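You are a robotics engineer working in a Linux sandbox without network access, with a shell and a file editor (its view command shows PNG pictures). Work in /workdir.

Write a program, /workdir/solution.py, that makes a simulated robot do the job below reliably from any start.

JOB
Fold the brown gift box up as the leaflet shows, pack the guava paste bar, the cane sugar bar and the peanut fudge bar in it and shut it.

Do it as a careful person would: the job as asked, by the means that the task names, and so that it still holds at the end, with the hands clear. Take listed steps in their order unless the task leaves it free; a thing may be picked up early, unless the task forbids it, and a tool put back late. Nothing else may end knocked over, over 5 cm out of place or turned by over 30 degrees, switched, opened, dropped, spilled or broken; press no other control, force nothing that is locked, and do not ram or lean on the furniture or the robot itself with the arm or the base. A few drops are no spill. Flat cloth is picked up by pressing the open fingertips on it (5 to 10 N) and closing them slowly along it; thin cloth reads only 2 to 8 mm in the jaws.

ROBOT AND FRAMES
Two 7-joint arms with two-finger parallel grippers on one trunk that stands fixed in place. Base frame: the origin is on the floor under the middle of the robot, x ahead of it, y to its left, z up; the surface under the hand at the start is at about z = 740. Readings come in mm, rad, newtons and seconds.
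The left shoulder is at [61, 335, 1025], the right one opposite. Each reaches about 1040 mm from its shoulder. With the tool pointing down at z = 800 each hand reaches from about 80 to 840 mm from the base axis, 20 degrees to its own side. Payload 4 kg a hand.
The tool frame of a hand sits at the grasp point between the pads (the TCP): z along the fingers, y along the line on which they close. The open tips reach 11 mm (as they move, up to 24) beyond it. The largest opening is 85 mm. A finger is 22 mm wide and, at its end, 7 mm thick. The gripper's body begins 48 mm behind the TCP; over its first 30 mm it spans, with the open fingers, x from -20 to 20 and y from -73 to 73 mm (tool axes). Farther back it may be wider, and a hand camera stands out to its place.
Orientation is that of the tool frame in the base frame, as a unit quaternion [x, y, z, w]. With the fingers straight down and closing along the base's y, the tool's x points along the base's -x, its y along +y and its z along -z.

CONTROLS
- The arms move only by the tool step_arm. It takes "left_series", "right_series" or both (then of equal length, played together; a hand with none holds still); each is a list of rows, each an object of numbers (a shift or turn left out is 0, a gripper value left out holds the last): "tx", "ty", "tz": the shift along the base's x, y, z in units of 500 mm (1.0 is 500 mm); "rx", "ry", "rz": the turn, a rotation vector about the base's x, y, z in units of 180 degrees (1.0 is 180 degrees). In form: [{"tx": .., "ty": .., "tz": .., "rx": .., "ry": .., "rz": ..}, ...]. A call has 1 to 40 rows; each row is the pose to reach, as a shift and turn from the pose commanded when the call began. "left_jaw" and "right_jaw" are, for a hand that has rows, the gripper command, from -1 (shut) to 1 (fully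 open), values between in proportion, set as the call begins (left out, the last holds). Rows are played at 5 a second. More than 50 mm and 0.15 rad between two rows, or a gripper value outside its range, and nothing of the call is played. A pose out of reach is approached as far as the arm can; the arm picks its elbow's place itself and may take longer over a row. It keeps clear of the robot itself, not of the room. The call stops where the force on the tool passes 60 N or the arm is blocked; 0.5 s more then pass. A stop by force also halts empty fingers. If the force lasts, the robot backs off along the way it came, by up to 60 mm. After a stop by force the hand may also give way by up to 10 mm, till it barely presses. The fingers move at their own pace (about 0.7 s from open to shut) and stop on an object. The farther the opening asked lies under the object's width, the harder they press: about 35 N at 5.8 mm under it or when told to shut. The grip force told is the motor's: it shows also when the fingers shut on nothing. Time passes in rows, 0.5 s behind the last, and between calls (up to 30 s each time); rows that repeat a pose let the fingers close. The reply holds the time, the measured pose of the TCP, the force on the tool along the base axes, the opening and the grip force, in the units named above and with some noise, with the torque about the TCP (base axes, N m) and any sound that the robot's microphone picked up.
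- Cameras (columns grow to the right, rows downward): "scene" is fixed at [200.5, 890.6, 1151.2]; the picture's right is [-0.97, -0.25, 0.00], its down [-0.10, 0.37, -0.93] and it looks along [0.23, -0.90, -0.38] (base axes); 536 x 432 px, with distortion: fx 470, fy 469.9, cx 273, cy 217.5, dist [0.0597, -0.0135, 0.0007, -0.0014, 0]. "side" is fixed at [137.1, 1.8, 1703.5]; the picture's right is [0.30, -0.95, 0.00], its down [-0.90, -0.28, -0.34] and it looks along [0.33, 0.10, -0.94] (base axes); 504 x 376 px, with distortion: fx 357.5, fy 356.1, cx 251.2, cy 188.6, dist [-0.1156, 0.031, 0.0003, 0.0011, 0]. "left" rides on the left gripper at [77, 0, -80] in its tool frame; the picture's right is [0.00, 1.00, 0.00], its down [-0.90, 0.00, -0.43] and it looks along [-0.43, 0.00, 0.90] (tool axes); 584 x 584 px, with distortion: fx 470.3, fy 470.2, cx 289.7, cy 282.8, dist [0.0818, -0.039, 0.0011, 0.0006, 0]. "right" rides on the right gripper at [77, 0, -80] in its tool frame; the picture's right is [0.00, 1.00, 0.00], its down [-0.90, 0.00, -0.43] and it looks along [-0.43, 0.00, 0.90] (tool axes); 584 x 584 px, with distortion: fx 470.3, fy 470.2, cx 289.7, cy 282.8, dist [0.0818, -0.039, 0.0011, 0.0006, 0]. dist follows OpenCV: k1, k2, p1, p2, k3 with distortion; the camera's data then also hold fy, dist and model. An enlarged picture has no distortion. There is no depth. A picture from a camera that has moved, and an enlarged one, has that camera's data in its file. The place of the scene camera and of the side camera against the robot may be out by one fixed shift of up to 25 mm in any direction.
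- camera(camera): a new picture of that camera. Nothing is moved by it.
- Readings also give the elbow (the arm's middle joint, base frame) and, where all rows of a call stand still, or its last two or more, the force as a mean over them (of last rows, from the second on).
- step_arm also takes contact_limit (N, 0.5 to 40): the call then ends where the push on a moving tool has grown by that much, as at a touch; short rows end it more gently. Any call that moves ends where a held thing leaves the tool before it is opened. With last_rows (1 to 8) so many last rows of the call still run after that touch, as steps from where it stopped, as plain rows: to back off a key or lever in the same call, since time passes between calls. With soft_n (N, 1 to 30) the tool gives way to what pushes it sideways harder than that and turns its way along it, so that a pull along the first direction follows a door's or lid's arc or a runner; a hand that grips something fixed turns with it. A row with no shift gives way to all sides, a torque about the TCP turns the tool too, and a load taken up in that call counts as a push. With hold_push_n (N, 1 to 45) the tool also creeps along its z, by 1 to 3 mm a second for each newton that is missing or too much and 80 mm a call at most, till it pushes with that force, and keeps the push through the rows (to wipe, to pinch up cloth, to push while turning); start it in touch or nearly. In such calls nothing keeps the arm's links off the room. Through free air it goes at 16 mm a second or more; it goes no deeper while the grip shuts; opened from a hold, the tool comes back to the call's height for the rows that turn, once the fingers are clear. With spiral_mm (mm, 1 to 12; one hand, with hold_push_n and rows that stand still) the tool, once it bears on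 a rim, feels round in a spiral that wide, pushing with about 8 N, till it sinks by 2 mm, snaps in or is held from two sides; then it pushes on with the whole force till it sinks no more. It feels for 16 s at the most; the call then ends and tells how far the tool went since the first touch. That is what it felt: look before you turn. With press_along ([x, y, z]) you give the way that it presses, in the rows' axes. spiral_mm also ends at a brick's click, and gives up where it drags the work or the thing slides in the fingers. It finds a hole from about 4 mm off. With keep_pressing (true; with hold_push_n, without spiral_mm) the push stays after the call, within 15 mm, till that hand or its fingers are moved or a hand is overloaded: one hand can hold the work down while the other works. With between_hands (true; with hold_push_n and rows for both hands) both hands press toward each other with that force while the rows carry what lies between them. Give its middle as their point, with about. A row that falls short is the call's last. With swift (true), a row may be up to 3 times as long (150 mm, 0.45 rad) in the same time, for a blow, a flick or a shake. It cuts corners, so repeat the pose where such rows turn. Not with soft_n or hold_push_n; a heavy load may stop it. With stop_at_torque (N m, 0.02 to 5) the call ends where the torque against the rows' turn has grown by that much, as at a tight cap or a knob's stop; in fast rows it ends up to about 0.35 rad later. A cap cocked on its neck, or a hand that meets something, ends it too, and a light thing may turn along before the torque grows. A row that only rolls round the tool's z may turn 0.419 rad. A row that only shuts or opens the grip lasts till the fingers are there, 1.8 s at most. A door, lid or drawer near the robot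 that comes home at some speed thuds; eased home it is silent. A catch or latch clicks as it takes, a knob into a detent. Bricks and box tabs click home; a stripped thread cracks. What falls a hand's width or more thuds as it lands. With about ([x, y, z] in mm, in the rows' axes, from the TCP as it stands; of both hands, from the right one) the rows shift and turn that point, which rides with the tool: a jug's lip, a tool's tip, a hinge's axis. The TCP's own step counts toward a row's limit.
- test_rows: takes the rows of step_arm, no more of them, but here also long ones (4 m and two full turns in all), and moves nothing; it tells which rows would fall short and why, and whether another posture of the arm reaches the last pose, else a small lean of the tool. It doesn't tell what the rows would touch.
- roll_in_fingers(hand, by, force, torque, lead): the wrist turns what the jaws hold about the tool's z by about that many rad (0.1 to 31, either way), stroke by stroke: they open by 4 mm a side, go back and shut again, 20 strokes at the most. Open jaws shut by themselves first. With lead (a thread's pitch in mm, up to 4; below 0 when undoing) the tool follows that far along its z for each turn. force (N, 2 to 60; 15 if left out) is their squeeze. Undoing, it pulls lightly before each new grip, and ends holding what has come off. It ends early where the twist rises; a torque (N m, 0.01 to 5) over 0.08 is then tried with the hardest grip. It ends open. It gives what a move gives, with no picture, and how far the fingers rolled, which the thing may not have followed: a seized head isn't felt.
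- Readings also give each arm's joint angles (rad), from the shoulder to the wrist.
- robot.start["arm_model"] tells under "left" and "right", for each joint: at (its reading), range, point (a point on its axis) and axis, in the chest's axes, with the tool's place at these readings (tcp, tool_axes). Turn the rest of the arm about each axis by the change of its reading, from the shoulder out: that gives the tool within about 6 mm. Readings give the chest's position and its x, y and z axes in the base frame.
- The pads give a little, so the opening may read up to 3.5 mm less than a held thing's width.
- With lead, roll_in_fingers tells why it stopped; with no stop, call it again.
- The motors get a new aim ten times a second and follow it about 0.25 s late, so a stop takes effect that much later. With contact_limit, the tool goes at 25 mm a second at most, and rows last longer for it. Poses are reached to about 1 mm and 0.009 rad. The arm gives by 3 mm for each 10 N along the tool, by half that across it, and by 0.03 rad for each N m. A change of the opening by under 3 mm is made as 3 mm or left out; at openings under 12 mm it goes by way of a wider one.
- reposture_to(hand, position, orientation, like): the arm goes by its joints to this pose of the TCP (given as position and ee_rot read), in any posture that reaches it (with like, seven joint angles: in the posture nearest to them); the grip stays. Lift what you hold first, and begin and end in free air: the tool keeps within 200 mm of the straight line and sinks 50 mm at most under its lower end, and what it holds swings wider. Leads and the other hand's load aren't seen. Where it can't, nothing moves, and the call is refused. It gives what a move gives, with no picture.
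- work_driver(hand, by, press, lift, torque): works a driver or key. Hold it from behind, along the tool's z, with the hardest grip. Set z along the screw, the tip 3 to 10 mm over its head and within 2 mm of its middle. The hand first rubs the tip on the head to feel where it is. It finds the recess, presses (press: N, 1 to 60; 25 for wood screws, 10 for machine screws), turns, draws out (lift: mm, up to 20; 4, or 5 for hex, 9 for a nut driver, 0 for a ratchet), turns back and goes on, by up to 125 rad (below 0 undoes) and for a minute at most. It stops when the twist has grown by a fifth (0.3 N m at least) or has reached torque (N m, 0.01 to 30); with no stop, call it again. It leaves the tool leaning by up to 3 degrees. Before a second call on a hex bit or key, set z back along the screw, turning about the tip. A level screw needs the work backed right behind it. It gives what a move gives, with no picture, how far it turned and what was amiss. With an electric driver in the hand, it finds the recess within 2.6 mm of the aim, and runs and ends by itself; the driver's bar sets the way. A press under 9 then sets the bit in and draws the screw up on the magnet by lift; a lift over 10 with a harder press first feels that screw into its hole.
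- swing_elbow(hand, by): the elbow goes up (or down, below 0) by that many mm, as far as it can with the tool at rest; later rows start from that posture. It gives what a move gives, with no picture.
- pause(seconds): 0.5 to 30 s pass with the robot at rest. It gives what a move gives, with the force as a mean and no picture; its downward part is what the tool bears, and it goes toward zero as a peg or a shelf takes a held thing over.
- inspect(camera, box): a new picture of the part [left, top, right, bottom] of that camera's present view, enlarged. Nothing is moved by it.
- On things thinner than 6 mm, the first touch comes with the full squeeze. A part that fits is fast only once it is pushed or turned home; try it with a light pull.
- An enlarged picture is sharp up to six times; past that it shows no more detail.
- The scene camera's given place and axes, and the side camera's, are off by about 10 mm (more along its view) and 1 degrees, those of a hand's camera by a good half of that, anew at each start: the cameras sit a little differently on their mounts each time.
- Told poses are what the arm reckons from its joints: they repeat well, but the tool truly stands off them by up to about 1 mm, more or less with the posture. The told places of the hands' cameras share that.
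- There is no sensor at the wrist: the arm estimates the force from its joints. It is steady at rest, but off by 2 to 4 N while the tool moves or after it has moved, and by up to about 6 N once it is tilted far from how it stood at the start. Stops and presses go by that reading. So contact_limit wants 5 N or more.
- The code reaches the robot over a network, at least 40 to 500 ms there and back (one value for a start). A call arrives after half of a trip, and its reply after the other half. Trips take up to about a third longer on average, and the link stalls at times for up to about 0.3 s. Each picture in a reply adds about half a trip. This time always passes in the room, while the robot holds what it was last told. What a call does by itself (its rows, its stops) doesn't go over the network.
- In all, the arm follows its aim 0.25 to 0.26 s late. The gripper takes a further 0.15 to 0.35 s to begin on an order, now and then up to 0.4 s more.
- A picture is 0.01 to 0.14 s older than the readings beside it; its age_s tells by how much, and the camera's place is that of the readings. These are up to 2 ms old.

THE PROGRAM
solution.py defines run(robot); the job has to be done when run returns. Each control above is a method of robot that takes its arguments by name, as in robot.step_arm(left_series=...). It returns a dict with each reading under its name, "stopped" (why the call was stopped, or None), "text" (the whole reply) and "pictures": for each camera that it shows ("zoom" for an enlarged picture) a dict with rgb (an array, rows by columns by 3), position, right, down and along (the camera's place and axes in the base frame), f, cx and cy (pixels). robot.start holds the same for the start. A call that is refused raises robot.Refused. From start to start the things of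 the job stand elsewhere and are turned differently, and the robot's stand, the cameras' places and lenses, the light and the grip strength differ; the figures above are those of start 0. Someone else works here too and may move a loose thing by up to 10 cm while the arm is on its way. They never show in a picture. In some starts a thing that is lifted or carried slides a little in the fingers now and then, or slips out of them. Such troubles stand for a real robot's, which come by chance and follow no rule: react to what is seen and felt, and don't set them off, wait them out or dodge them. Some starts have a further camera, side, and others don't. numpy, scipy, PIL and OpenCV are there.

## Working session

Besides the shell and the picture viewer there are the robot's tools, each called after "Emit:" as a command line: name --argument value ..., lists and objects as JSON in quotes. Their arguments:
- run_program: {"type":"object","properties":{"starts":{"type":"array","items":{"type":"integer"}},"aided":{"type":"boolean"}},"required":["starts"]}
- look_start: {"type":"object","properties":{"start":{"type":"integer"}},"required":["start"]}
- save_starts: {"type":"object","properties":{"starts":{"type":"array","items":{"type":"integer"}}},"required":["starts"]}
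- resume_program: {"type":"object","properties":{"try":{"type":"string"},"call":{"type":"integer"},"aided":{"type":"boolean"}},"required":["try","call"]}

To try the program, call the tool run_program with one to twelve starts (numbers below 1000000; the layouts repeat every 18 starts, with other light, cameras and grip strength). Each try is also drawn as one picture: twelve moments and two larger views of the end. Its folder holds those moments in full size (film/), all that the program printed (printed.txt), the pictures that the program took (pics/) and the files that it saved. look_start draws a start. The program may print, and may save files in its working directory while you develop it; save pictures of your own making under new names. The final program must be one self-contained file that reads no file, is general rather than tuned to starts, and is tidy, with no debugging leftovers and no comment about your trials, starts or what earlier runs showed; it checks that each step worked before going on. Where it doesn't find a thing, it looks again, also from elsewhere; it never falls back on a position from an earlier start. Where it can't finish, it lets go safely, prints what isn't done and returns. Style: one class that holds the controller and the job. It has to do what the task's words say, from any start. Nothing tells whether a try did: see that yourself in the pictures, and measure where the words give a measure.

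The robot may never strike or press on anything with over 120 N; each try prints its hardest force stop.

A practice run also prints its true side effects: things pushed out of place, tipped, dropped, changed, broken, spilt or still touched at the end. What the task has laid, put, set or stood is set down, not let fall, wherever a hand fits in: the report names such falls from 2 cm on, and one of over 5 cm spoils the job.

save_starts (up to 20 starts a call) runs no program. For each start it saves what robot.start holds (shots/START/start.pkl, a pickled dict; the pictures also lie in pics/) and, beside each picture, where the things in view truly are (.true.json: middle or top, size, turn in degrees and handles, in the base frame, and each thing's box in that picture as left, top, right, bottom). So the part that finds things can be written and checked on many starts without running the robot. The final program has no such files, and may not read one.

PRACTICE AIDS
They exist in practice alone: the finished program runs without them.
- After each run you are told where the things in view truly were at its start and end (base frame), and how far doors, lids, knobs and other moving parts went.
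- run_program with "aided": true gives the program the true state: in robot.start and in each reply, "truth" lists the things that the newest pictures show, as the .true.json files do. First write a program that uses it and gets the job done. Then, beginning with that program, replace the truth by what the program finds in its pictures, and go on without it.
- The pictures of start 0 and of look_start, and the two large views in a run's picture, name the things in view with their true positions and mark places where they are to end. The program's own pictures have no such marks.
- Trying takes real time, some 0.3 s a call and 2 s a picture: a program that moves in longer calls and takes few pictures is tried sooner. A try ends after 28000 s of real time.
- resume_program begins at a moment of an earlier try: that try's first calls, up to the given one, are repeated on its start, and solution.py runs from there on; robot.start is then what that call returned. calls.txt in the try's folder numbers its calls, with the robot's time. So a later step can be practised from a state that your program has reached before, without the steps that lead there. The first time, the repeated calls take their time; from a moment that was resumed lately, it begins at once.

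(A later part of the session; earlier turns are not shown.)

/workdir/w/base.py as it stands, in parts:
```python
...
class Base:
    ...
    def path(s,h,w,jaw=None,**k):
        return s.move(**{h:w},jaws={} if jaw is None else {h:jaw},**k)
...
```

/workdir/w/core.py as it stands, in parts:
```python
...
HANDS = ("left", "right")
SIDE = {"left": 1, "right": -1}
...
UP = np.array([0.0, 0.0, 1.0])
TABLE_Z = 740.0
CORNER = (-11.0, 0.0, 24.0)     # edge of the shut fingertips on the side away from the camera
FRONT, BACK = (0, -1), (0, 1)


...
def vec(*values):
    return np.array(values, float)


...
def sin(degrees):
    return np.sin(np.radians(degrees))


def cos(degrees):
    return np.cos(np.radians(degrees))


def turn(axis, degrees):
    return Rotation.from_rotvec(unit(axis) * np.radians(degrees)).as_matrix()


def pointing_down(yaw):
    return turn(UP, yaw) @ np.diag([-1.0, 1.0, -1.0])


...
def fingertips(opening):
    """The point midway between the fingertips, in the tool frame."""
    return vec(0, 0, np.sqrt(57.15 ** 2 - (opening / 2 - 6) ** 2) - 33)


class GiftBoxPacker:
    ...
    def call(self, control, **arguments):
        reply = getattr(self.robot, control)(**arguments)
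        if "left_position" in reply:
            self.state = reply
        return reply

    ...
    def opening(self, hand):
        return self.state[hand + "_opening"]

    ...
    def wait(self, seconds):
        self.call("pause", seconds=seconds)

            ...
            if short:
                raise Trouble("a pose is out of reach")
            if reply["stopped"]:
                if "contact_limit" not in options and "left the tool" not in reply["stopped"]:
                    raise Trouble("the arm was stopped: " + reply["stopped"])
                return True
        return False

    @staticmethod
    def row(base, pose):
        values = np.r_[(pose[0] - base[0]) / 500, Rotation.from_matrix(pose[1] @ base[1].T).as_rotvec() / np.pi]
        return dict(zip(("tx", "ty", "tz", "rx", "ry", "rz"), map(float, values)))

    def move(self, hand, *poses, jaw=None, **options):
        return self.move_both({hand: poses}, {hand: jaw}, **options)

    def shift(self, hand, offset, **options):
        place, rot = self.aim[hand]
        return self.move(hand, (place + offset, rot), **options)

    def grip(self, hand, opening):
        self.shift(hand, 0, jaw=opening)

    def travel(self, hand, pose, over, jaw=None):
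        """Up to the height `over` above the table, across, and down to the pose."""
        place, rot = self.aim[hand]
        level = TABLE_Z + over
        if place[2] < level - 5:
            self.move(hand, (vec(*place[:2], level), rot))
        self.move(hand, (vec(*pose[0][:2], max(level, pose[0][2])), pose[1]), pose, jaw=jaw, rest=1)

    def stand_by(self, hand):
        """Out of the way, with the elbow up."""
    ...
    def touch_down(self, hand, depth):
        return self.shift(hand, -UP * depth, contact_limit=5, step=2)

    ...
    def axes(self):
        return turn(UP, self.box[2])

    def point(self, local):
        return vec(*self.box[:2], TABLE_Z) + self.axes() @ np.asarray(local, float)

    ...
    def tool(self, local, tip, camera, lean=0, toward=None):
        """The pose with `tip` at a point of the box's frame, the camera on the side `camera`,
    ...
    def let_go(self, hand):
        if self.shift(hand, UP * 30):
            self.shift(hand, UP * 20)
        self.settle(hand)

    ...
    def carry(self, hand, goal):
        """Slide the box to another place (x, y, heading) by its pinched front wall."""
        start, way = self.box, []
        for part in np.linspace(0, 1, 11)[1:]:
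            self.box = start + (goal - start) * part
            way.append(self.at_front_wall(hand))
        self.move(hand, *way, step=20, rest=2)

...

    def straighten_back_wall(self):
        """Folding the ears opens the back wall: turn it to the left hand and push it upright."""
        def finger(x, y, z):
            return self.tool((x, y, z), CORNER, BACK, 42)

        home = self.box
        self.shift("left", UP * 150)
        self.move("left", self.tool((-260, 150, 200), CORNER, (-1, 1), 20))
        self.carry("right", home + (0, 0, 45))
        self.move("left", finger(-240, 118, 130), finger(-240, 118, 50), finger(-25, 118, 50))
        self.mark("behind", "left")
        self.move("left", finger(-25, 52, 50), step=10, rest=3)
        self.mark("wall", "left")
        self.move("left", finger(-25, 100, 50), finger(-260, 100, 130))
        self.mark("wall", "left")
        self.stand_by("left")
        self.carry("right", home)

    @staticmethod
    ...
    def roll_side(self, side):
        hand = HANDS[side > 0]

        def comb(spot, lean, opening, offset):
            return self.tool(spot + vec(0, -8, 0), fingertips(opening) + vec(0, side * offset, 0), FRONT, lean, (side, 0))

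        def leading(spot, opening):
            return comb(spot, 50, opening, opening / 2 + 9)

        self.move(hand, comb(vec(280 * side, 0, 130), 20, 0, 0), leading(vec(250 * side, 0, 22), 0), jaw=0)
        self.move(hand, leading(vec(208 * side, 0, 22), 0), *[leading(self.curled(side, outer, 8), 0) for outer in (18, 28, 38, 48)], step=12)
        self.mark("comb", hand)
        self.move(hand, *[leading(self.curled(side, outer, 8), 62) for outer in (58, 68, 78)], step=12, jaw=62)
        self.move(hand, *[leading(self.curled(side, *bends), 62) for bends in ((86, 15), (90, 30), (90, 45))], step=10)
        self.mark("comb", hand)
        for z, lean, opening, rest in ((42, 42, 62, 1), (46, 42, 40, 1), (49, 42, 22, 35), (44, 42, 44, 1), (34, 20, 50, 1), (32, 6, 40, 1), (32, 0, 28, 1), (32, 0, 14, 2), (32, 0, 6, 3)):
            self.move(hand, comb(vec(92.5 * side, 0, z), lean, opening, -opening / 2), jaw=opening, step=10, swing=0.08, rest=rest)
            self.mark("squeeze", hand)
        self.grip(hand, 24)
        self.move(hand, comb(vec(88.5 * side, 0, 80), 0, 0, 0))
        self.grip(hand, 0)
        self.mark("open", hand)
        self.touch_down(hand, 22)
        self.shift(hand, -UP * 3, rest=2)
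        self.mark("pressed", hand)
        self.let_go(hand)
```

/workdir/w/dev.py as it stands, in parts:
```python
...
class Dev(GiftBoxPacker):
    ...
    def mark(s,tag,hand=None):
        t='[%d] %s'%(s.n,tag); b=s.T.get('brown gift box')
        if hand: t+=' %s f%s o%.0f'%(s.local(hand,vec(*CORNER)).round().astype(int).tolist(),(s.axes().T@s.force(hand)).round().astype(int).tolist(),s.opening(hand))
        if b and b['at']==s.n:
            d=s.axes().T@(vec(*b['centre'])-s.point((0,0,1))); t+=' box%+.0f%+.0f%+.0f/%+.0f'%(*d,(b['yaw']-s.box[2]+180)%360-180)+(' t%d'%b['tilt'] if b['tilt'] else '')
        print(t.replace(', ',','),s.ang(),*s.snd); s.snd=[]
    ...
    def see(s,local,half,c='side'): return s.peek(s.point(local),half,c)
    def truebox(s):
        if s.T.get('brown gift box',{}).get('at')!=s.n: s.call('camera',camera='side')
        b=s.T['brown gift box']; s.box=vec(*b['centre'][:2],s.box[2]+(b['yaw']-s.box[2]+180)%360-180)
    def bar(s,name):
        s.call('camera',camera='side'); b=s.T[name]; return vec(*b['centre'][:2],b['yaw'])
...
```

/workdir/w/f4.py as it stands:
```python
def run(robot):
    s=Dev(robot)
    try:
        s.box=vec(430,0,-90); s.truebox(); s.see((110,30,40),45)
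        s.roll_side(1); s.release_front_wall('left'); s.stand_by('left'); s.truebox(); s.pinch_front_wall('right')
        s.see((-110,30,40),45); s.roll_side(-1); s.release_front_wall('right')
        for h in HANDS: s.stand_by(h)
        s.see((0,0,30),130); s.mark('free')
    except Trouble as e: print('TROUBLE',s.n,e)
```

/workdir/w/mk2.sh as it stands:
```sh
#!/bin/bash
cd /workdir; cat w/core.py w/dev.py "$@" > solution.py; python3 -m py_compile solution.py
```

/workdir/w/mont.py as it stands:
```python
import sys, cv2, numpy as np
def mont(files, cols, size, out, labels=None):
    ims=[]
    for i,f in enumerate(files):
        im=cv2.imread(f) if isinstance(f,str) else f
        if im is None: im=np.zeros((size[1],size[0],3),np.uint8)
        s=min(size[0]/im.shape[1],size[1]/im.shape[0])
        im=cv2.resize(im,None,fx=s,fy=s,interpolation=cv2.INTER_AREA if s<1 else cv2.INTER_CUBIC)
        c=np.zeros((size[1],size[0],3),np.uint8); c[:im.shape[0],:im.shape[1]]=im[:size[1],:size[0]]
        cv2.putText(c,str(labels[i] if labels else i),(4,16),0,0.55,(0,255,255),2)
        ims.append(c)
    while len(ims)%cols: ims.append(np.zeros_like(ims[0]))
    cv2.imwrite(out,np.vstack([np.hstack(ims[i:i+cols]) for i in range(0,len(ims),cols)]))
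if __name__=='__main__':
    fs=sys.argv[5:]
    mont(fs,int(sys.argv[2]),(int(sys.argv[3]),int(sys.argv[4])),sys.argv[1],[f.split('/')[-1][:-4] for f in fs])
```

```bash
cd /workdir
python3 - <<'E'
s=open('w/core.py').read()
a=s.index("    def straighten_back_wall(self):"); b=s.index("    @staticmethod\n    def curled")
s=s[:a]+'''    def straighten_back_wall(self):
        """The back wall has opened a little by now: turn it to the right hand and push it upright."""
        def finger(x, y, z):
            return self.tool((x, y, z), CORNER, BACK, 42)

        home = self.box
        self.carry("left", home - (0, 0, 45))
        self.travel("right", finger(240, 118, 50), 300, jaw=0)
        self.move("right", finger(25, 118, 50))
        self.mark("behind", "right")
        self.move("right", finger(25, 52, 50), step=10, rest=3)
        self.mark("wall", "right")
        self.move("right", finger(25, 100, 50), finger(260, 100, 130), self.tool((330, 60, 200), CORNER, (1, 0), 10))
        self.mark("wall", "right")
        self.carry("left", home)
        self.mark("carried")

'''+s[b:]
a=s.index("        for z, lean, opening, rest in ((42, 42, 62, 1)")
s=s[:a]+'''        for z, lean, opening, rest in ((42, 42, 62, 1), (38, 31, 58, 1), (34, 20, 52, 1), (32, 6, 40, 35), (20, 0, 32, 1)):
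            self.move(hand, comb(vec(92.5 * side, 0, z), lean, opening, -opening / 2), jaw=opening, step=10, swing=0.08, rest=rest)
            self.mark("squeeze", hand)
        if side < 0:
            def palm(z, opening):
                return self.tool((92.5 * side, 30, z), fingertips(opening) + vec(0, -side * opening / 2, 0), FRONT, 28)
            self.move(hand, palm(22, 24), jaw=24, step=10)
            self.move(hand, palm(16, 16), jaw=16, step=10, rest=1)
            self.mark("squeeze", hand)
            self.move(hand, palm(18, 7), jaw=7, step=0.6, rest=2)
            self.mark("squeeze", hand)
            self.touch_down(hand, 14)
            self.mark("palm", hand)
            self.shift(hand, -UP * 2, rest=2)
            self.mark("palm", hand)
        else:
            self.move(hand, comb(vec(92.5 * side, 0, 11), 0, 16, -8), jaw=16, step=10, rest=1)
            self.mark("squeeze", hand)
            self.move(hand, comb(vec(92.5 * side, 0, 13), 0, 7, -3.5), jaw=7, step=0.6, rest=2)
            self.mark("squeeze", hand)
        self.grip(hand, 24)
        self.move(hand, comb(vec(88.5 * side, 0, 80), 0, 0, 0))
        self.grip(hand, 0)
        self.mark("open", hand)
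        self.touch_down(hand, 22)
        self.shift(hand, -UP * 3, rest=2)
        self.mark("pressed", hand)
        self.let_go(hand)
'''
open('w/core.py','w').write(s)
E
sed -i 's/s.truebox(); s.see((110,30,40),45)/s.truebox(); s.see((110,30,40),45); s.straighten_back_wall(); s.truebox(); s.see((110,30,40),45)/' w/f4.py; w/mk2.sh w/f4.py
```

```text
(no output)
```

Emit:
resume_program --try "032_start12" --call 157 --aided true

```text
start 12: the program ran to its end; ended at 599 s after 67 calls; force stops 0; side effects: none; picture: runs/034_start12/film.png
truly, at the start (base frame, mm): brown gift box middle [348.0, 34.0, 741.0], turned -86.0 degrees; guava paste bar middle [618.0, 421.0, 748.0], turned 15.0 degrees; brown gift box inside top [352.0, 35.0, 742.0], turned -86.0 degrees; cane sugar bar middle [454.0, 324.0, 748.0], turned 163.0 degrees; peanut fudge bar middle [565.0, -152.0, 748.0], turned 93.0 degrees; brown gift box right back ear middle [443.0, -72.0, 741.0], turned to 0.0 degrees (shut 90.0, open 0.0); brown gift box back wall middle [436.0, 41.0, 741.0], turned to -0.0 degrees (shut 90.0, open 0.0); brown gift box right lid wing middle [532.0, -58.0, 741.0], turned to 0.0 degrees (shut 90.0, open 0.0); brown gift box lid middle [523.0, 48.0, 741.0], turned to -0.0 degrees (shut 90.0, open 0.0); brown gift box right outer wall middle [358.0, -88.0, 741.0], turned to -0.0 degrees (shut 90.0, open 0.0); brown gift box right wall top middle [360.0, -123.0, 741.0], turned to 0.0 degrees (shut 90.0, open 0.0); brown gift box right inner wall middle [363.0, -156.0, 741.0], turned to 0.0 degrees (shut 90.0, open 0.0); brown gift box tuck flap middle [606.0, 54.0, 741.0], turned to -0.0 degrees (shut 90.0, open 0.0); brown gift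 box left back ear middle [426.0, 154.0, 741.0], turned to 0.0 degrees (shut 90.0, open 0.0); brown gift box left lid wing middle [515.0, 154.0, 741.0], turned to 0.0 degrees (shut 90.0, open 0.0); brown gift box right front ear middle [271.0, -85.0, 741.0], turned to -0.0 degrees (shut 90.0, open 0.0)
truly, at the end (base frame, mm): brown gift box middle [432.0, 2.0, 741.0], turned -90.0 degrees; guava paste bar middle [618.0, 421.0, 748.0], turned 15.0 degrees; brown gift box inside top [436.0, 2.0, 742.0], turned -90.0 degrees; cane sugar bar middle [541.0, 489.0, 748.0], turned 90.0 degrees; peanut fudge bar middle [620.0, -470.0, 748.0], turned -90.0 degrees; brown gift box left lid wing middle [489.0, 109.0, 861.0], turned to 0.1 degrees (shut 90.0, open 0.0); brown gift box right lid wing middle [489.0, -104.0, 861.0], turned to 0.1 degrees (shut 90.0, open 0.0); brown gift box left wall top middle [431.0, 91.0, 805.0], turned to 88.2 degrees (shut 90.0, open 0.0); brown gift box right wall top middle [432.0, -87.0, 805.0], turned to 88.6 degrees (shut 90.0, open 0.0); brown gift box tuck flap middle [491.0, 2.0, 944.0], turned to -2.5 degrees (shut 90.0, open 0.0); brown gift box left outer wall middle [431.0, 93.0, 773.0], turned to 89.6 degrees (shut 90.0, open 0.0); brown gift box left inner wall middle [431.0, 89.0, 774.0], turned to 92.0 degrees (shut 90.0, open 0.0); brown gift box right outer wall middle [432.0, -89.0, 773.0], turned to 89.6 degrees (shut 90.0, open 0.0); brown gift box left back ear middle [463.0, 91.0, 772.0], turned to 89.5 degrees (shut 90.0, open 0.0); brown gift box left front ear middle [400.0, 91.0, 771.0], turned to 89.5 degrees (shut 90.0, open 0.0); brown gift box right inner wall middle [432.0, -84.0, 774.0], turned to 90.7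 degrees (shut 90.0, open 0.0)
truly, parts that move: brown gift box right back ear turns from 90 (shut) to 0 (open) degrees: 0 at the start, 0 to 90.3 on the way, 89.5 at the end; brown gift box back wall turns from 90 (shut) to 0 (open) degrees: -0 at the start, -0 to 91.8 on the way, 89.4 at the end; brown gift box right lid wing turns from 90 (shut) to 0 (open) degrees: 0 at the start, 0 to 0.1 on the way, 0.1 at the end; brown gift box lid turns from 90 (shut) to 0 (open) degrees: -0 at the start, -0 to 0.1 on the way, -0 at the end; brown gift box right outer wall turns from 90 (shut) to 0 (open) degrees: -0 at the start, -0 to 90.4 on the way, 89.6 at the end; brown gift box right wall top turns from 90 (shut) to 0 (open) degrees: 0 at the start, 0 to 103 on the way, 88.6 at the end; brown gift box right inner wall turns from 90 (shut) to 0 (open) degrees: 0 at the start, 0 to 93.8 on the way, 90.7 at the end; brown gift box tuck flap turns from 90 (shut) to 0 (open) degrees: -0 at the start, -2.5 to -0 on the way, -2.5 at the end
[5] behind [24,119,50] f[0,-2,-1] o0 box-2-1+0/+0 bw=80 fw=90 lbe=90 lfe=90 liw=1 low=29 lwt=1 rbe=88 rfe=91 riw=1?
[6] wall [25,53,51] f[1,2,-1] o0 box-1-1+0/-1 bw=92 row=28
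[8] wall [330,60,201] f[-1,0,-1] o0 box-2-1+0/+0 bw=86
[9] carried box-1+1+0/-1 bw=85
[13] comb [170,3,85] f[-1,0,-2] o0 box+0-1+0/+1 riw=3 row=49 rwt=4
[15] comb [77,3,70] f[0,0,2] o62 box-1-1+0/+1 rbe=90 riw=14 row=90 rwt=29
[16] squeeze [66,3,59] f[-1,0,1] o62 box-1-1+0/+1 riw=12 rwt=54
[17] squeeze [65,3,50] f[-1,0,0] o58 box-1-1+0/+1 rwt=76
[18] squeeze [67,3,40] f[-1,-1,0] o52 box-1-1+0/+1 riw=10 rwt=96
[19] squeeze [72,3,34] f[-1,0,0] o38 box-1-1+0/+1 riw=28 rwt=102
[20] squeeze [76,3,20] f[-3,1,0] o32 box-1-1+0/+1 riw=46
[21] squeeze [81,3,16] f[-4,-3,9] o20 box-1-1+0/+1 rfe=90 riw=64 row=89 rwt=100
[22] squeeze [89,3,14] f[-2,0,-1] o7 box+0-1+0/+1 riw=94 rwt=87
[25] open [89,3,80] f[-1,1,-3] o0 box+0-1+0/+1 riw=93
[27] pressed [88,3,66] f[-1,-2,6] o0 box+0-1+0/+1 riw=91 rwt=89 heard: click, click
[36] pinched [39,-56,31] f[-1,0,0] o2 box-0-1+0/+0 bw=87 tf=-2?
[41] comb [-170,2,86] f[3,1,0] o0 box+0+0+1/+0 liw=3 low=49 lwt=3
[43] comb [-78,2,70] f[2,2,2] o62 box+0+0+0/+0 liw=14 low=90 lwt=28
[44] squeeze [-66,2,60] f[2,1,3] o62 box+0+0+0/+0 lwt=54
[45] squeeze [-65,3,50] f[2,0,2] o59 box+0+0+0/+0 liw=11 lwt=75
[46] squeeze [-67,3,41] f[2,2,1] o53 box+0+0+0/+0 liw=9 lwt=95
[47] squeeze [-73,2,33] f[1,0,2] o40 box+0+0+0/+0 liw=25 lwt=104
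[48] squeeze [-77,2,20] f[2,0,2] o30 box+0+0+0/+0 liw=47
[50] squeeze [-83,39,25] f[3,-1,6] o19 box-1+0+0/+0 liw=69 low=89 lwt=97
[51] squeeze [-90,39,24] f[3,0,0] o11 box+0+0+0/+0 liw=94 lwt=86
[52] palm [-89,39,13] f[3,0,1] o6 box+0+0+0/+0 bw=89 liw=92 lwt=88 heard: click, click
[53] palm [-89,39,13] f[2,0,4] o6 box+0+0+0/+0 
[56] open [-89,3,80] f[1,0,2] o0 box+0+0+0/+0 
[58] pressed [-88,3,66] f[-1,-2,8] o0 box+0+0+0/+0 
[67] free box+0+0+0/+0
```

```bash
cd /workdir
python3 - <<'E'
s=open('w/core.py').read()
a=s.index("        if side < 0:\n            def palm")
s=s[:a]+'''
        def astride(z, opening):
            return self.tool((92.5 * side, 30, z), fingertips(opening) - vec(0, side * opening / 2, 0), FRONT, 28)

        self.move(hand, astride(22, 24), jaw=24, step=10)
        self.move(hand, astride(16, 16), jaw=16, step=10, rest=1)
        self.move(hand, astride(18, 7), jaw=7, step=0.6, rest=2)
        self.mark("squeeze", hand)
        self.touch_down(hand, 14)
        self.shift(hand, -UP * 2, rest=2)
        self.mark("palm", hand)
        self.grip(hand, 26)
        self.move(hand, astride(90, 26))
'''
open('w/core.py','w').write(s)
E
cat > w/f5.py <<'E'
def run(robot):
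    s=Dev(robot)
    s.box=vec(430,0,-90); s.truebox()
    s.move('left',(vec(560,200,1130),turn((0,1,0),-28)@pointing_down(0)))
    s.call('camera',camera='left')
    s.call('inspect',camera='scene',box=[20,60,250,290])
E
w/mk2.sh w/f5.py; ls start0/pics; ls runs/002_start8/pics | head -20
```

```text
000_left.json
000_left.png
000_right.json
000_right.png
000_scene.json
000_scene.png
000_side.json
000_side.png
000_left.json
000_left.png
000_right.json
000_right.png
000_scene.json
000_scene.png
000_side.json
000_side.png
001_zoom.json
001_zoom.png
002_zoom.json
002_zoom.png
003_zoom.json
003_zoom.png
004_zoom.json
004_zoom.png
005_zoom.json
005_zoom.png
006_zoom.json
006_zoom.png
```

Emit:
resume_program --try "034_start12" --call 224 --aided true

```text
start 12: the program ran to its end; ended at 607 s after 3 calls; force stops 0; side effects: none; picture: runs/035_start12/film.png
truly, at the start (base frame, mm): brown gift box middle [348.0, 34.0, 741.0], turned -86.0 degrees; guava paste bar middle [618.0, 421.0, 748.0], turned 15.0 degrees; brown gift box inside top [352.0, 35.0, 742.0], turned -86.0 degrees; cane sugar bar middle [454.0, 324.0, 748.0], turned 163.0 degrees; peanut fudge bar middle [565.0, -152.0, 748.0], turned 93.0 degrees; brown gift box right back ear middle [443.0, -72.0, 741.0], turned to 0.0 degrees (shut 90.0, open 0.0); brown gift box back wall middle [436.0, 41.0, 741.0], turned to -0.0 degrees (shut 90.0, open 0.0); brown gift box right lid wing middle [532.0, -58.0, 741.0], turned to 0.0 degrees (shut 90.0, open 0.0); brown gift box lid middle [523.0, 48.0, 741.0], turned to -0.0 degrees (shut 90.0, open 0.0); brown gift box right outer wall middle [358.0, -88.0, 741.0], turned to -0.0 degrees (shut 90.0, open 0.0); brown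 gift box right wall top middle [360.0, -123.0, 741.0], turned to 0.0 degrees (shut 90.0, open 0.0); brown gift box right inner wall middle [363.0, -156.0, 741.0], turned to 0.0 degrees (shut 90.0, open 0.0); brown gift box tuck flap middle [606.0, 54.0, 741.0], turned to -0.0 degrees (shut 90.0, open 0.0); brown gift box left back ear middle [426.0, 154.0, 741.0], turned to 0.0 degrees (shut 90.0, open 0.0); brown gift box left lid wing middle [515.0, 154.0, 741.0], turned to 0.0 degrees (shut 90.0, open 0.0); brown gift box right front ear middle [271.0, -85.0, 741.0], turned to -0.0 degrees (shut 90.0, open 0.0)
truly, at the end (base frame, mm): brown gift box middle [432.0, 2.0, 741.0], turned -90.0 degrees; guava paste bar middle [618.0, 421.0, 748.0], turned 15.0 degrees; brown gift box inside top [436.0, 2.0, 742.0], turned -90.0 degrees; cane sugar bar middle [541.0, 489.0, 748.0], turned 90.0 degrees; peanut fudge bar middle [620.0, -470.0, 748.0], turned -90.0 degrees; brown gift box tuck flap middle [491.0, 2.0, 944.0], turned to -2.5 degrees (shut 90.0, open 0.0); brown gift box left lid wing middle [489.0, 109.0, 861.0], turned to 0.1 degrees (shut 90.0, open 0.0); brown gift box lid middle [489.0, 2.0, 860.0], turned to -0.0 degrees (shut 90.0, open 0.0); brown gift box right lid wing middle [489.0, -104.0, 861.0], turned to 0.1 degrees (shut 90.0, open 0.0); brown gift box left wall top middle [431.0, 91.0, 805.0], turned to 88.2 degrees (shut 90.0, open 0.0); brown gift box left back ear middle [463.0, 91.0, 772.0], turned to 89.5 degrees (shut 90.0, open 0.0); brown gift box right wall top middle [432.0, -87.0, 805.0], turned to 88.6 degrees (shut 90.0, open 0.0); brown gift box left outer wall middle [431.0, 93.0, 773.0], turned to 89.6 degrees (shut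 90.0, open 0.0); brown gift box left inner wall middle [431.0, 89.0, 774.0], turned to 92.0 degrees (shut 90.0, open 0.0); brown gift box right outer wall middle [432.0, -89.0, 773.0], turned to 89.6 degrees (shut 90.0, open 0.0); brown gift box left front ear middle [400.0, 91.0, 771.0], turned to 89.5 degrees (shut 90.0, open 0.0)
truly, parts that move: brown gift box right back ear turns from 90 (shut) to 0 (open) degrees: 0 at the start, 0 to 90.3 on the way, 89.5 at the end; brown gift box back wall turns from 90 (shut) to 0 (open) degrees: -0 at the start, -0 to 91.8 on the way, 89.4 at the end; brown gift box right lid wing turns from 90 (shut) to 0 (open) degrees: 0 at the start, 0 to 0.1 on the way, 0.1 at the end; brown gift box lid turns from 90 (shut) to 0 (open) degrees: -0 at the start, -0 to 0.1 on the way, -0 at the end; brown gift box right outer wall turns from 90 (shut) to 0 (open) degrees: -0 at the start, -0 to 90.4 on the way, 89.6 at the end; brown gift box right wall top turns from 90 (shut) to 0 (open) degrees: 0 at the start, 0 to 103 on the way, 88.6 at the end; brown gift box right inner wall turns from 90 (shut) to 0 (open) degrees: 0 at the start, 0 to 93.8 on the way, 90.7 at the end; brown gift box tuck flap turns from 90 (shut) to 0 (open) degrees: -0 at the start, -2.5 to -0 on the way, -2.5 at the end
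```

```bash
cd /workdir; ls runs/035_start12/pics; python3 w/mont.py w/a.png 2 700 700 runs/035_start12/pics/*_left.png runs/035_start12/pics/*_zoom.png; python3 - <<'E'
import glob,cv2
fs=sorted(glob.glob('/workdir/runs/035_start12/pics/*.png'));print(fs[-3:])
import sys; sys.path.insert(0,'/workdir/w'); from mont import mont
mont(fs[-2:],2,(700,700),'/workdir/w/a.png')
E
```

```text
274_zoom.json
274_zoom.png
276_left.json
276_left.png
277_zoom.json
277_zoom.png
['/workdir/runs/035_start12/pics/274_zoom.png', '/workdir/runs/035_start12/pics/276_left.png', '/workdir/runs/035_start12/pics/277_zoom.png']
```

View /workdir/w/a.png

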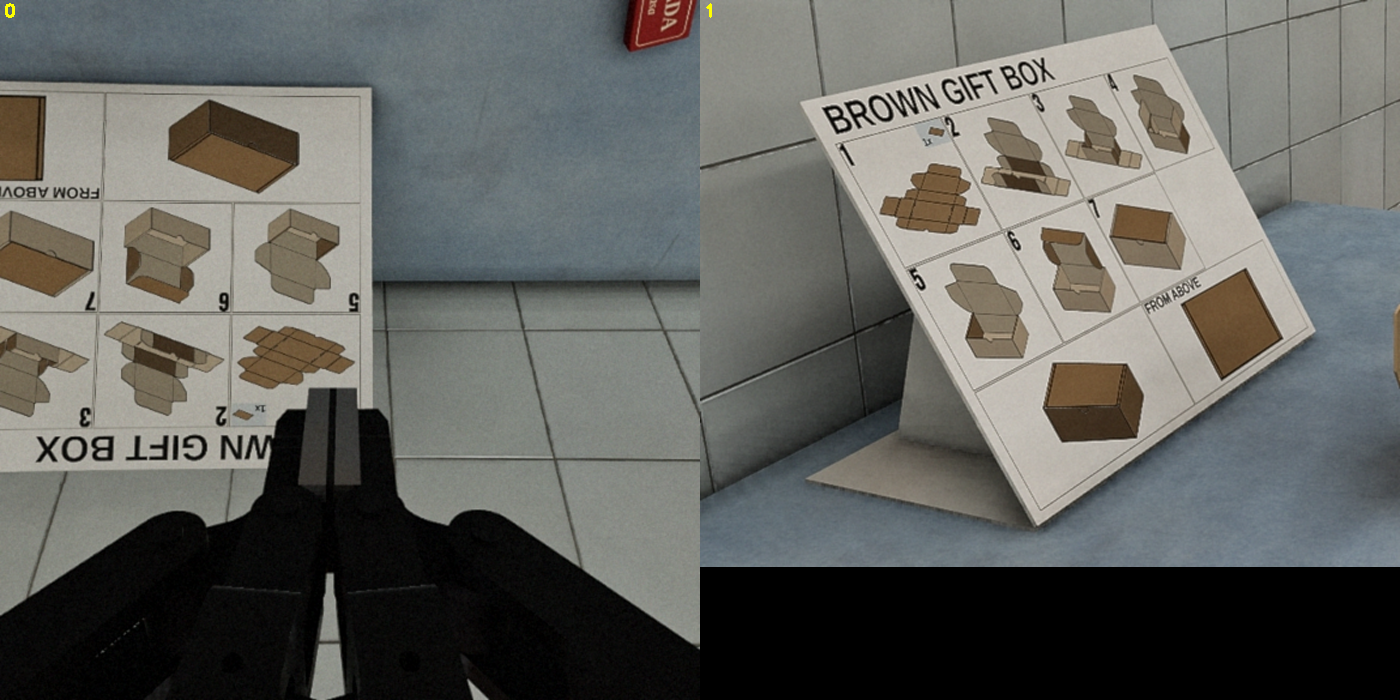

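```bash
cd /workdir
cat >> w/core.py <<'E'

    # ---------------------------------------------------------------- packing

    def pick_up(self, hand, bar):
        yaw = SIDE[hand] * (SIDE[hand] * bar[2] % 180)
        rot = pointing_down(yaw)
        place = vec(*bar[:2], TABLE_Z + 7) - rot @ BAR_GRIP
        self.travel(hand, (place, rot), 90, jaw=66)
        self.grip(hand, 38)
        self.shift(hand, UP * 28)
        self.mark("bar %.0f" % self.state[hand + "_gripper_force"], hand)

    def lay_in(self, hand, x):
        """Lay the held bar across the box; near a wall the hand leans away from it."""
        def over(x, z, lean=0):
            return self.tool((x, 2, z), BAR_GRIP, FRONT, lean, (-np.sign(x) or 1, 0))

        beside, lean = -200 * SIDE[hand], abs(x) / 3
        self.move(hand, over(beside, 35), over(beside, 86), over(x / 2, 86), over(x, 60, lean), over(x, 22, lean), step=30)
        self.touch_down(hand, 18)
        self.mark("down", hand)
        self.grip(hand, 46)
        self.move(hand, over(x, 60, lean), over(x / 2, 90), over(beside, 110), step=30)

    # ---------------------------------------------------------------- shutting

    def at_tuck(self, hand, bend=0, above=22):
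        return self.tool((-20 * SIDE[hand], 59, 175), fingertips(0) + vec(0, 0, above), (-SIDE[hand], 0), bend, FRONT)

    def pinch_tuck(self, hand):
        self.travel(hand, self.at_tuck(hand, above=80), 320, jaw=50)
        self.move(hand, self.at_tuck(hand), step=20)
        self.grip(hand, 0)
        self.mark("pinched", hand)

    def release_tuck(self, hand, bend=0):
        self.grip(hand, 40)
        self.move(hand, self.at_tuck(hand, bend, 80), step=25)

    def fold_wing(self, side):
        hand = HANDS[side > 0]

        def finger(x, y):
            return self.tool((x * side, y, 128), fingertips(0), FRONT, 50, (side, 0))

        def on_wing(angle):
            return finger(87 + 40 * cos(angle), 57 - 40 * sin(angle) + 12 * np.clip(3 * cos(angle), -1, 1))

        self.travel(hand, finger(190, 90), 250, jaw=0)
        self.move(hand, on_wing(-30), step=25)
        self.move(hand, *[on_wing(a) for a in np.linspace(-10, 162, 18)], step=12)
        self.wait(14)
        self.mark("wing", hand)
        self.move(hand, *[on_wing(a) for a in (140, 120, 100, 80)], finger(190, 10), step=20)
        self.mark("released", hand)

    def across_tuck(self, hand, tip, lean, opening, finger):
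        """The jaws along the box's depth, with the tip of the front (-1) or rear (1) finger at (y, z)."""
        rot = self.tool((0, 0, 0), vec(0, 0, 0), (-SIDE[hand], 0), lean, FRONT)[1]
        return self.tool((0, *tip), fingertips(opening) + vec(0, SIDE[hand] * finger * opening / 2, 0), (-SIDE[hand], 0), lean, FRONT)

    def shut_lid(self, hand):
        def on_tuck(angle):
            tip = 59 - 42 * sin(angle) + 7 * np.clip(1.5 * cos(angle - 25), 0, 1), 176 + 42 * cos(angle)
            return self.across_tuck(hand, tip, -25 * min(1, angle / 80), 60, -1)

        def on_lid(angle, lean):
            tip = 57 - 75 * sin(angle) + cos(angle), 65 + 75 * cos(angle) + sin(angle)
            return self.across_tuck(hand, tip, lean, 38, 1)

        self.move(hand, *[self.at_tuck(hand, bend) for bend in range(10, 61, 10)], swing=0.1)
        self.wait(5)
        self.mark("tuck", hand)
        self.move(hand, *[self.at_tuck(hand, bend) for bend in (50, 40, 32)], swing=0.1)
        self.release_tuck(hand, 32)
        self.mark("released", hand)
        self.move(hand, self.across_tuck(hand, (80, 255), 0, 60, -1), on_tuck(0), jaw=60)
        self.move(hand, *[on_tuck(a) for a in range(20, 81, 10)], step=10)
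        self.mark("comb", hand)
        self.move(hand, *[on_tuck(a) for a in range(90, 111, 10)], step=10)
        self.mark("comb", hand)
        self.move(hand, on_lid(0, -32), jaw=38, step=4, rest=2)
        self.mark("vee", hand)
        for angles in ((8, 16, 24), (32, 40, 48), (56,), (64,)):
            self.move(hand, *[on_lid(a, a - 32) for a in angles], step=10)
            self.mark("lid", hand)
        for a, lean in ((70, 18), (78, 5), (86, 0)):
            self.move(hand, on_lid(a, lean), step=10)
            self.mark("lid", hand)
        self.touch_down(hand, 14)
        self.mark("home", hand)
        self.shift(hand, -UP * 2, rest=10)
        self.mark("home", hand)
        self.let_go(hand)
        self.mark("free", hand)
E
python3 - <<'E'
s=open('/workdir/w/core.py').read()
s=s.replace('FRONT, BACK = (0, -1), (0, 1)\n','BAR_GRIP = (-6.0, 0.0, 22.3)    # where the middle of a held bar lies, level with the fingertips\nFRONT, BACK = (0, -1), (0, 1)\n')
s=s.replace("        rot = self.tool((0, 0, 0), vec(0, 0, 0), (-SIDE[hand], 0), lean, FRONT)[1]\n","")
open('/workdir/w/core.py','w').write(s)
import sys; sys.path.insert(0,'/workdir/w')
from core import *
class R: start={h+k:v for h in HANDS for k,v in (('_position',[0,0,0]),('_ee_rot',[0,1,0,0]))}
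g=GiftBoxPacker(R); g.box=vec(0,0,0)
for h in HANDS:
    p,r=g.across_tuck(h,(0,0),0,40,1); print(h,p,r[:,1])
print(fingertips(40))
E
cat > w/f5.py <<'E'
def run(robot):
    s=Dev(robot)
    try:
        s.box=vec(430,0,-90); s.truebox()
        for name,h,x in (('guava paste bar','left',47),('cane sugar bar','left',-47),('peanut fudge bar','right',0)):
            s.pick_up(h,s.bar(name)); s.lay_in(h,x); s.stand_by(h); s.see((0,0,30),110)
            b=s.T[name]; print(name,(s.axes().T@(vec(*b['centre'])-s.point((0,0,0)))).round(),b['yaw'],b['tilt']); s.mark('laid'); s.truebox()
        s.pinch_tuck('left'); s.see((110,50,130),60); s.fold_wing(1); s.release_tuck('left'); s.stand_by('left'); s.stand_by('right')
        s.pinch_tuck('right'); s.see((-110,50,130),60); s.fold_wing(-1); s.stand_by('left'); s.see((0,30,130),130,'scene')
        s.shut_lid('right'); s.stand_by('right'); s.wait(10); s.see((0,0,30),130); s.mark('end')
    except Trouble as e: print('TROUBLE',s.n,e)
E
```

```text
left [  0.         -20.         762.40868614] [0. 1. 0.]
right [  0.         -20.         762.40868614] [ 0. -1.  0.]
[ 0.          0.         22.40868614]
```

```bash
cd /workdir; w/mk2.sh w/f5.py
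```

```text
(no output)
```

Emit:
resume_program --try "034_start12" --call 224 --aided true

```text
start 12: the program ran to its end; ended at 813 s after 69 calls; force stops 0; side effects: sweets box flap is still touched; sweets guava was dropped, not set down; guava paste bar was let fall 7 cm into its place; picture: runs/036_start12/film.png
truly, at the start (base frame, mm): brown gift box middle [348.0, 34.0, 741.0], turned -86.0 degrees; guava paste bar middle [618.0, 421.0, 748.0], turned 15.0 degrees; brown gift box inside top [352.0, 35.0, 742.0], turned -86.0 degrees; cane sugar bar middle [454.0, 324.0, 748.0], turned 163.0 degrees; peanut fudge bar middle [565.0, -152.0, 748.0], turned 93.0 degrees; brown gift box right back ear middle [443.0, -72.0, 741.0], turned to 0.0 degrees (shut 90.0, open 0.0); brown gift box back wall middle [436.0, 41.0, 741.0], turned to -0.0 degrees (shut 90.0, open 0.0); brown gift box right lid wing middle [532.0, -58.0, 741.0], turned to 0.0 degrees (shut 90.0, open 0.0); brown gift box lid middle [523.0, 48.0, 741.0], turned to -0.0 degrees (shut 90.0, open 0.0); brown gift box right outer wall middle [358.0, -88.0, 741.0], turned to -0.0 degrees (shut 90.0, open 0.0); brown gift box right wall top middle [360.0, -123.0, 741.0], turned to 0.0 degrees (shut 90.0, open 0.0); brown gift box right inner wall middle [363.0, -156.0, 741.0], turned to 0.0 degrees (shut 90.0, open 0.0); brown gift box tuck flap middle [606.0, 54.0, 741.0], turned to -0.0 degrees (shut 90.0, open 0.0); brown gift box left back ear middle [426.0, 154.0, 741.0], turned to 0.0 degrees (shut 90.0, open 0.0); brown gift box left lid wing middle [515.0, 154.0, 741.0], turned to 0.0 degrees (shut 90.0, open 0.0); brown gift box right front ear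 middle [271.0, -85.0, 741.0], turned to -0.0 degrees (shut 90.0, open 0.0)
truly, at the end (base frame, mm): brown gift box middle [440.0, 2.0, 741.0], turned -90.0 degrees; guava paste bar middle [426.0, 153.0, 748.0], turned 7.0 degrees; brown gift box inside top [444.0, 2.0, 742.0], turned -90.0 degrees; cane sugar bar middle [444.0, 52.0, 750.0], turned -1.0 degrees; peanut fudge bar middle [443.0, 2.0, 750.0], turned -1.0 degrees; brown gift box tuck flap middle [470.0, 2.0, 934.0], turned to 44.8 degrees (shut 90.0, open 0.0); brown gift box lid middle [494.0, 2.0, 860.0], turned to 3.0 degrees (shut 90.0, open 0.0); brown gift box right lid wing middle [470.0, -79.0, 860.0], turned to 95.0 degrees (shut 90.0, open 0.0); brown gift box left lid wing middle [470.0, 82.0, 860.0], turned to 94.7 degrees (shut 90.0, open 0.0); brown gift box right wall top middle [440.0, -87.0, 805.0], turned to 88.7 degrees (shut 90.0, open 0.0); brown gift box back wall middle [497.0, 2.0, 773.0], turned to 89.8 degrees (shut 90.0, open 0.0); brown gift box left wall top middle [441.0, 91.0, 805.0], turned to 88.1 degrees (shut 90.0, open 0.0); brown gift box right inner wall middle [440.0, -84.0, 774.0], turned to 90.7 degrees (shut 90.0, open 0.0); brown gift box right outer wall middle [440.0, -89.0, 773.0], turned to 89.6 degrees (shut 90.0, open 0.0); brown gift box right back ear middle [471.0, -87.0, 771.0], turned to 89.5 degrees (shut 90.0, open 0.0); brown gift box front wall middle [384.0, 2.0, 773.0], turned to 89.9 degrees (shut 90.0, open 0.0)
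truly, parts that move: brown gift box right back ear turns from 90 (shut) to 0 (open) degrees: 0 at the start, 0 to 89.5 on the way, 89.5 at the end; brown gift box back wall turns from 90 (shut) to 0 (open) degrees: -0 at the start, -0 to 89.8 on the way, 89.8 at the end; brown gift box right lid wing turns from 90 (shut) to 0 (open) degrees: 0 at the start, 0 to 158.8 on the way, 95 at the end; brown gift box lid turns from 90 (shut) to 0 (open) degrees: -0 at the start, -0.8 to 3 on the way, 3 at the end; brown gift box right outer wall turns from 90 (shut) to 0 (open) degrees: -0 at the start, -0 to 89.6 on the way, 89.6 at the end; brown gift box right wall top turns from 90 (shut) to 0 (open) degrees: 0 at the start, 0 to 88.7 on the way, 88.7 at the end; brown gift box right inner wall turns from 90 (shut) to 0 (open) degrees: 0 at the start, 0 to 90.7 on the way, 90.7 at the end; brown gift box tuck flap turns from 90 (shut) to 0 (open) degrees: -0 at the start, -2.5 to 44.8 on the way, 44.8 at the end
[4] bar 0 [-421,190,34] f[0,1,0] o38 box+0+0+0/+0 lbe=90 lfe=90 liw=92 low=90 lwt=88 riw=91 row=90 rwt=89 tf=-2
[6] down [48,7,7] f[2,-2,3] o38 box+0+0+0/+0 bw=89 fw=90 rbe=90
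guava paste bar [-151.   -6.    8.] 7.0 0
[12] laid box+0+0+0/+0 
[16] bar 17 [-492,109,33] f[1,0,0] o40 box+0+0+0/+0 rfe=90
[18] down [-48,7,12] f[0,-2,2] o40 box+0+0+0/+0 
cane sugar bar [-47.   3.  10.] 0.0 0
[24] laid box+0+0+0/+0 
[28] bar 3 [477,187,33] f[0,0,-3] o39 box+0+0+0/+0 
[30] down [1,7,12] f[-1,0,0] o39 box-1+0+0/+0 
peanut fudge bar [ 0.  2. 10.] 0.0 0
[36] laid box-1+0+0/+0 
[39] pinched [-10,58,197] f[1,0,1] o2 box+0+0+0/+0 tf=1
[46] wing [49,43,128] f[-1,-3,0] o0 box+0+1+0/+0 rlw=159
[47] released [191,21,128] f[-2,1,0] o0 box+0+1+0/+0 rlw=95
[56] pinched [9,59,197] f[-1,1,-1] o2 box+0+1+0/+0 
[63] wing [-48,43,128] f[1,0,1] o0 box+0+1+0/+0 llw=158
[64] released [-189,21,128] f[3,0,0] o0 box+0+1+0/+0 llw=95
REACH 69 ["right hand out of reach, approached as far as the arm can: row 11 (row 11: the arm would meet the robot's body; short by 6.0 mm and 0.122 rad)"] [[-0.175, 0.162, -0.044, 1.635, 0.005, 1.346, -1.436], [1.843, 0.63, 1.115, 2.129, 0.546, 0.19, -3.056]]
TROUBLE 69 a pose is out of reach
```

```bash
cd /workdir; python3 - <<'E'
import json
for l in open('runs/036_start12/log.jsonl'):
    d=json.loads(l); r=d['r']
    if d['n']<32 and 'left_position' in r: print(d['n'],d['name'],round(r['time']),[(r[h+'_opening'],r[h+'_gripper_force'],r[h+'_wrist_force'][2]) for h in('left','right')],d['k'].get('left_jaw'),d['extra'])
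E
grep -h "bar [0-9]" runs/0{17,18,19}*/printed.txt
```

```text
2 step_arm 607 [(66.0, 0.0, 1.4), (36.0, 0.2, -0.7)] 0.5529411764705883 []
3 step_arm 608 [(38.4, 0.8, 1.6), (36.0, 0.1, -0.7)] -0.10588235294117643 []
4 step_arm 609 [(38.4, 0.4, 0.5), (36.0, 0.1, -1.4)] None []
5 step_arm 614 [(38.0, 0.0, 1.9), (36.0, 0.2, -1.7)] None []
6 step_arm 617 [(38.0, 0.1, 3.3), (36.0, 0.0, -1.4)] None ["stopped in row 10 (left hand): the force on the tool changed by as much as was asked; the commanded pose now lies on the row's line, as far along as the tool got"]
7 step_arm 618 [(46.0, 0.0, 2.2), (36.0, 0.1, -1.3)] 0.08235294117647052 []
8 step_arm 621 [(46.0, 0.0, 1.0), (36.0, 0.1, -1.8)] None []
9 step_arm 622 [(46.0, 0.1, 2.0), (36.0, 0.0, -1.7)] None []
10 reposture_to 634 [(46.0, 0.0, 1.5), (36.0, 0.1, -2.3)] None []
14 step_arm 640 [(66.0, 0.1, 1.0), (36.0, 0.1, -1.2)] 0.5529411764705883 []
15 step_arm 641 [(40.0, 17.6, 0.7), (36.0, 0.1, -1.5)] -0.10588235294117643 []
16 step_arm 642 [(40.0, 17.3, 0.2), (36.0, 0.0, -1.6)] None []
17 step_arm 647 [(40.0, 18.1, 1.9), (36.0, 0.0, -1.9)] None []
18 step_arm 650 [(40.0, 17.9, 2.3), (36.0, 0.0, -2.0)] None ["stopped in row 8 (left hand): the force on the tool changed by as much as was asked; the commanded pose now lies on the row's line, as far along as the tool got"]
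19 step_arm 651 [(46.4, 0.1, 2.0), (36.0, 0.1, -2.1)] 0.08235294117647052 []
20 step_arm 654 [(46.4, 0.1, 0.8), (36.0, 0.0, -1.7)] None []
21 step_arm 655 [(46.4, 0.0, -1.0), (36.0, 0.0, -0.7)] None []
22 reposture_to 667 [(46.4, 0.0, 1.6), (36.0, 0.1, -1.5)] None []
26 step_arm 673 [(46.4, 0.1, 1.2), (66.0, 0.1, -1.2)] None []
27 step_arm 674 [(46.4, 0.1, 1.3), (39.2, 2.6, -1.0)] None []
28 step_arm 675 [(46.4, 0.1, 1.1), (39.2, 2.6, -3.2)] None []
29 step_arm 680 [(46.4, 0.1, 1.1), (39.2, 2.8, -1.1)] None []
30 step_arm 683 [(46.4, 0.1, 1.3), (39.2, 2.6, -0.3)] None ["stopped in row 8 (right hand): the force on the tool changed by as much as was asked; the commanded pose now lies on the row's line, as far along as the tool got"]
31 step_arm 684 [(46.4, 0.1, 1.2), (46.0, 0.1, -1.0)] None []
peanut fudge bar 39.2 2.0
cane sugar bar 40.0 17.9
peanut fudge bar 39.2 1.4
cane sugar bar 40.0 17.2
```

```bash
cd /workdir
cat > w/f6.py <<'E'
def run(robot):
    s=Dev(robot)
    s.box=vec(430,0,-90); s.truebox()
    for name,h,ops in (('guava paste bar','left',(38,35,32,29)),('peanut fudge bar','right',(38,42,37,42,36,42,35))):
        bar=s.bar(name); yaw=SIDE[h]*(SIDE[h]*bar[2]%180); rot=pointing_down(yaw)
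        s.travel(h,(vec(*bar[:2],TABLE_Z+7)-rot@BAR_GRIP,rot),90,jaw=66)
        for o in ops:
            s.grip(h,o); a=(s.opening(h),s.state[h+'_gripper_force']); s.wait(2)
            if o<42: print(name,o,a,(s.opening(h),s.state[h+'_gripper_force']))
        s.grip(h,60); s.stand_by(h)
    h='right'
    for X,Y,hd in ((440,0,-90),(480,0,-90),(520,0,-90),(480,0,-60),(440,-100,-90),(480,-100,-90)):
        s.box=vec(X,Y,hd); out=[]
        for pose in (s.at_tuck(h,45),s.at_tuck(h,60),s.across_tuck(h,(-11,99),32,38,1),s.across_tuck(h,(57,140),-32,38,1)):
            r=s.call('test_rows',right_series=[s.row(s.aim[h],s.at_tuck(h)),s.row(s.aim[h],pose)])
            out.append(r['text'][:60].replace('\n',' '))
        print(X,Y,hd,out)
E
w/mk2.sh w/f6.py
```

```text
(no output)
```

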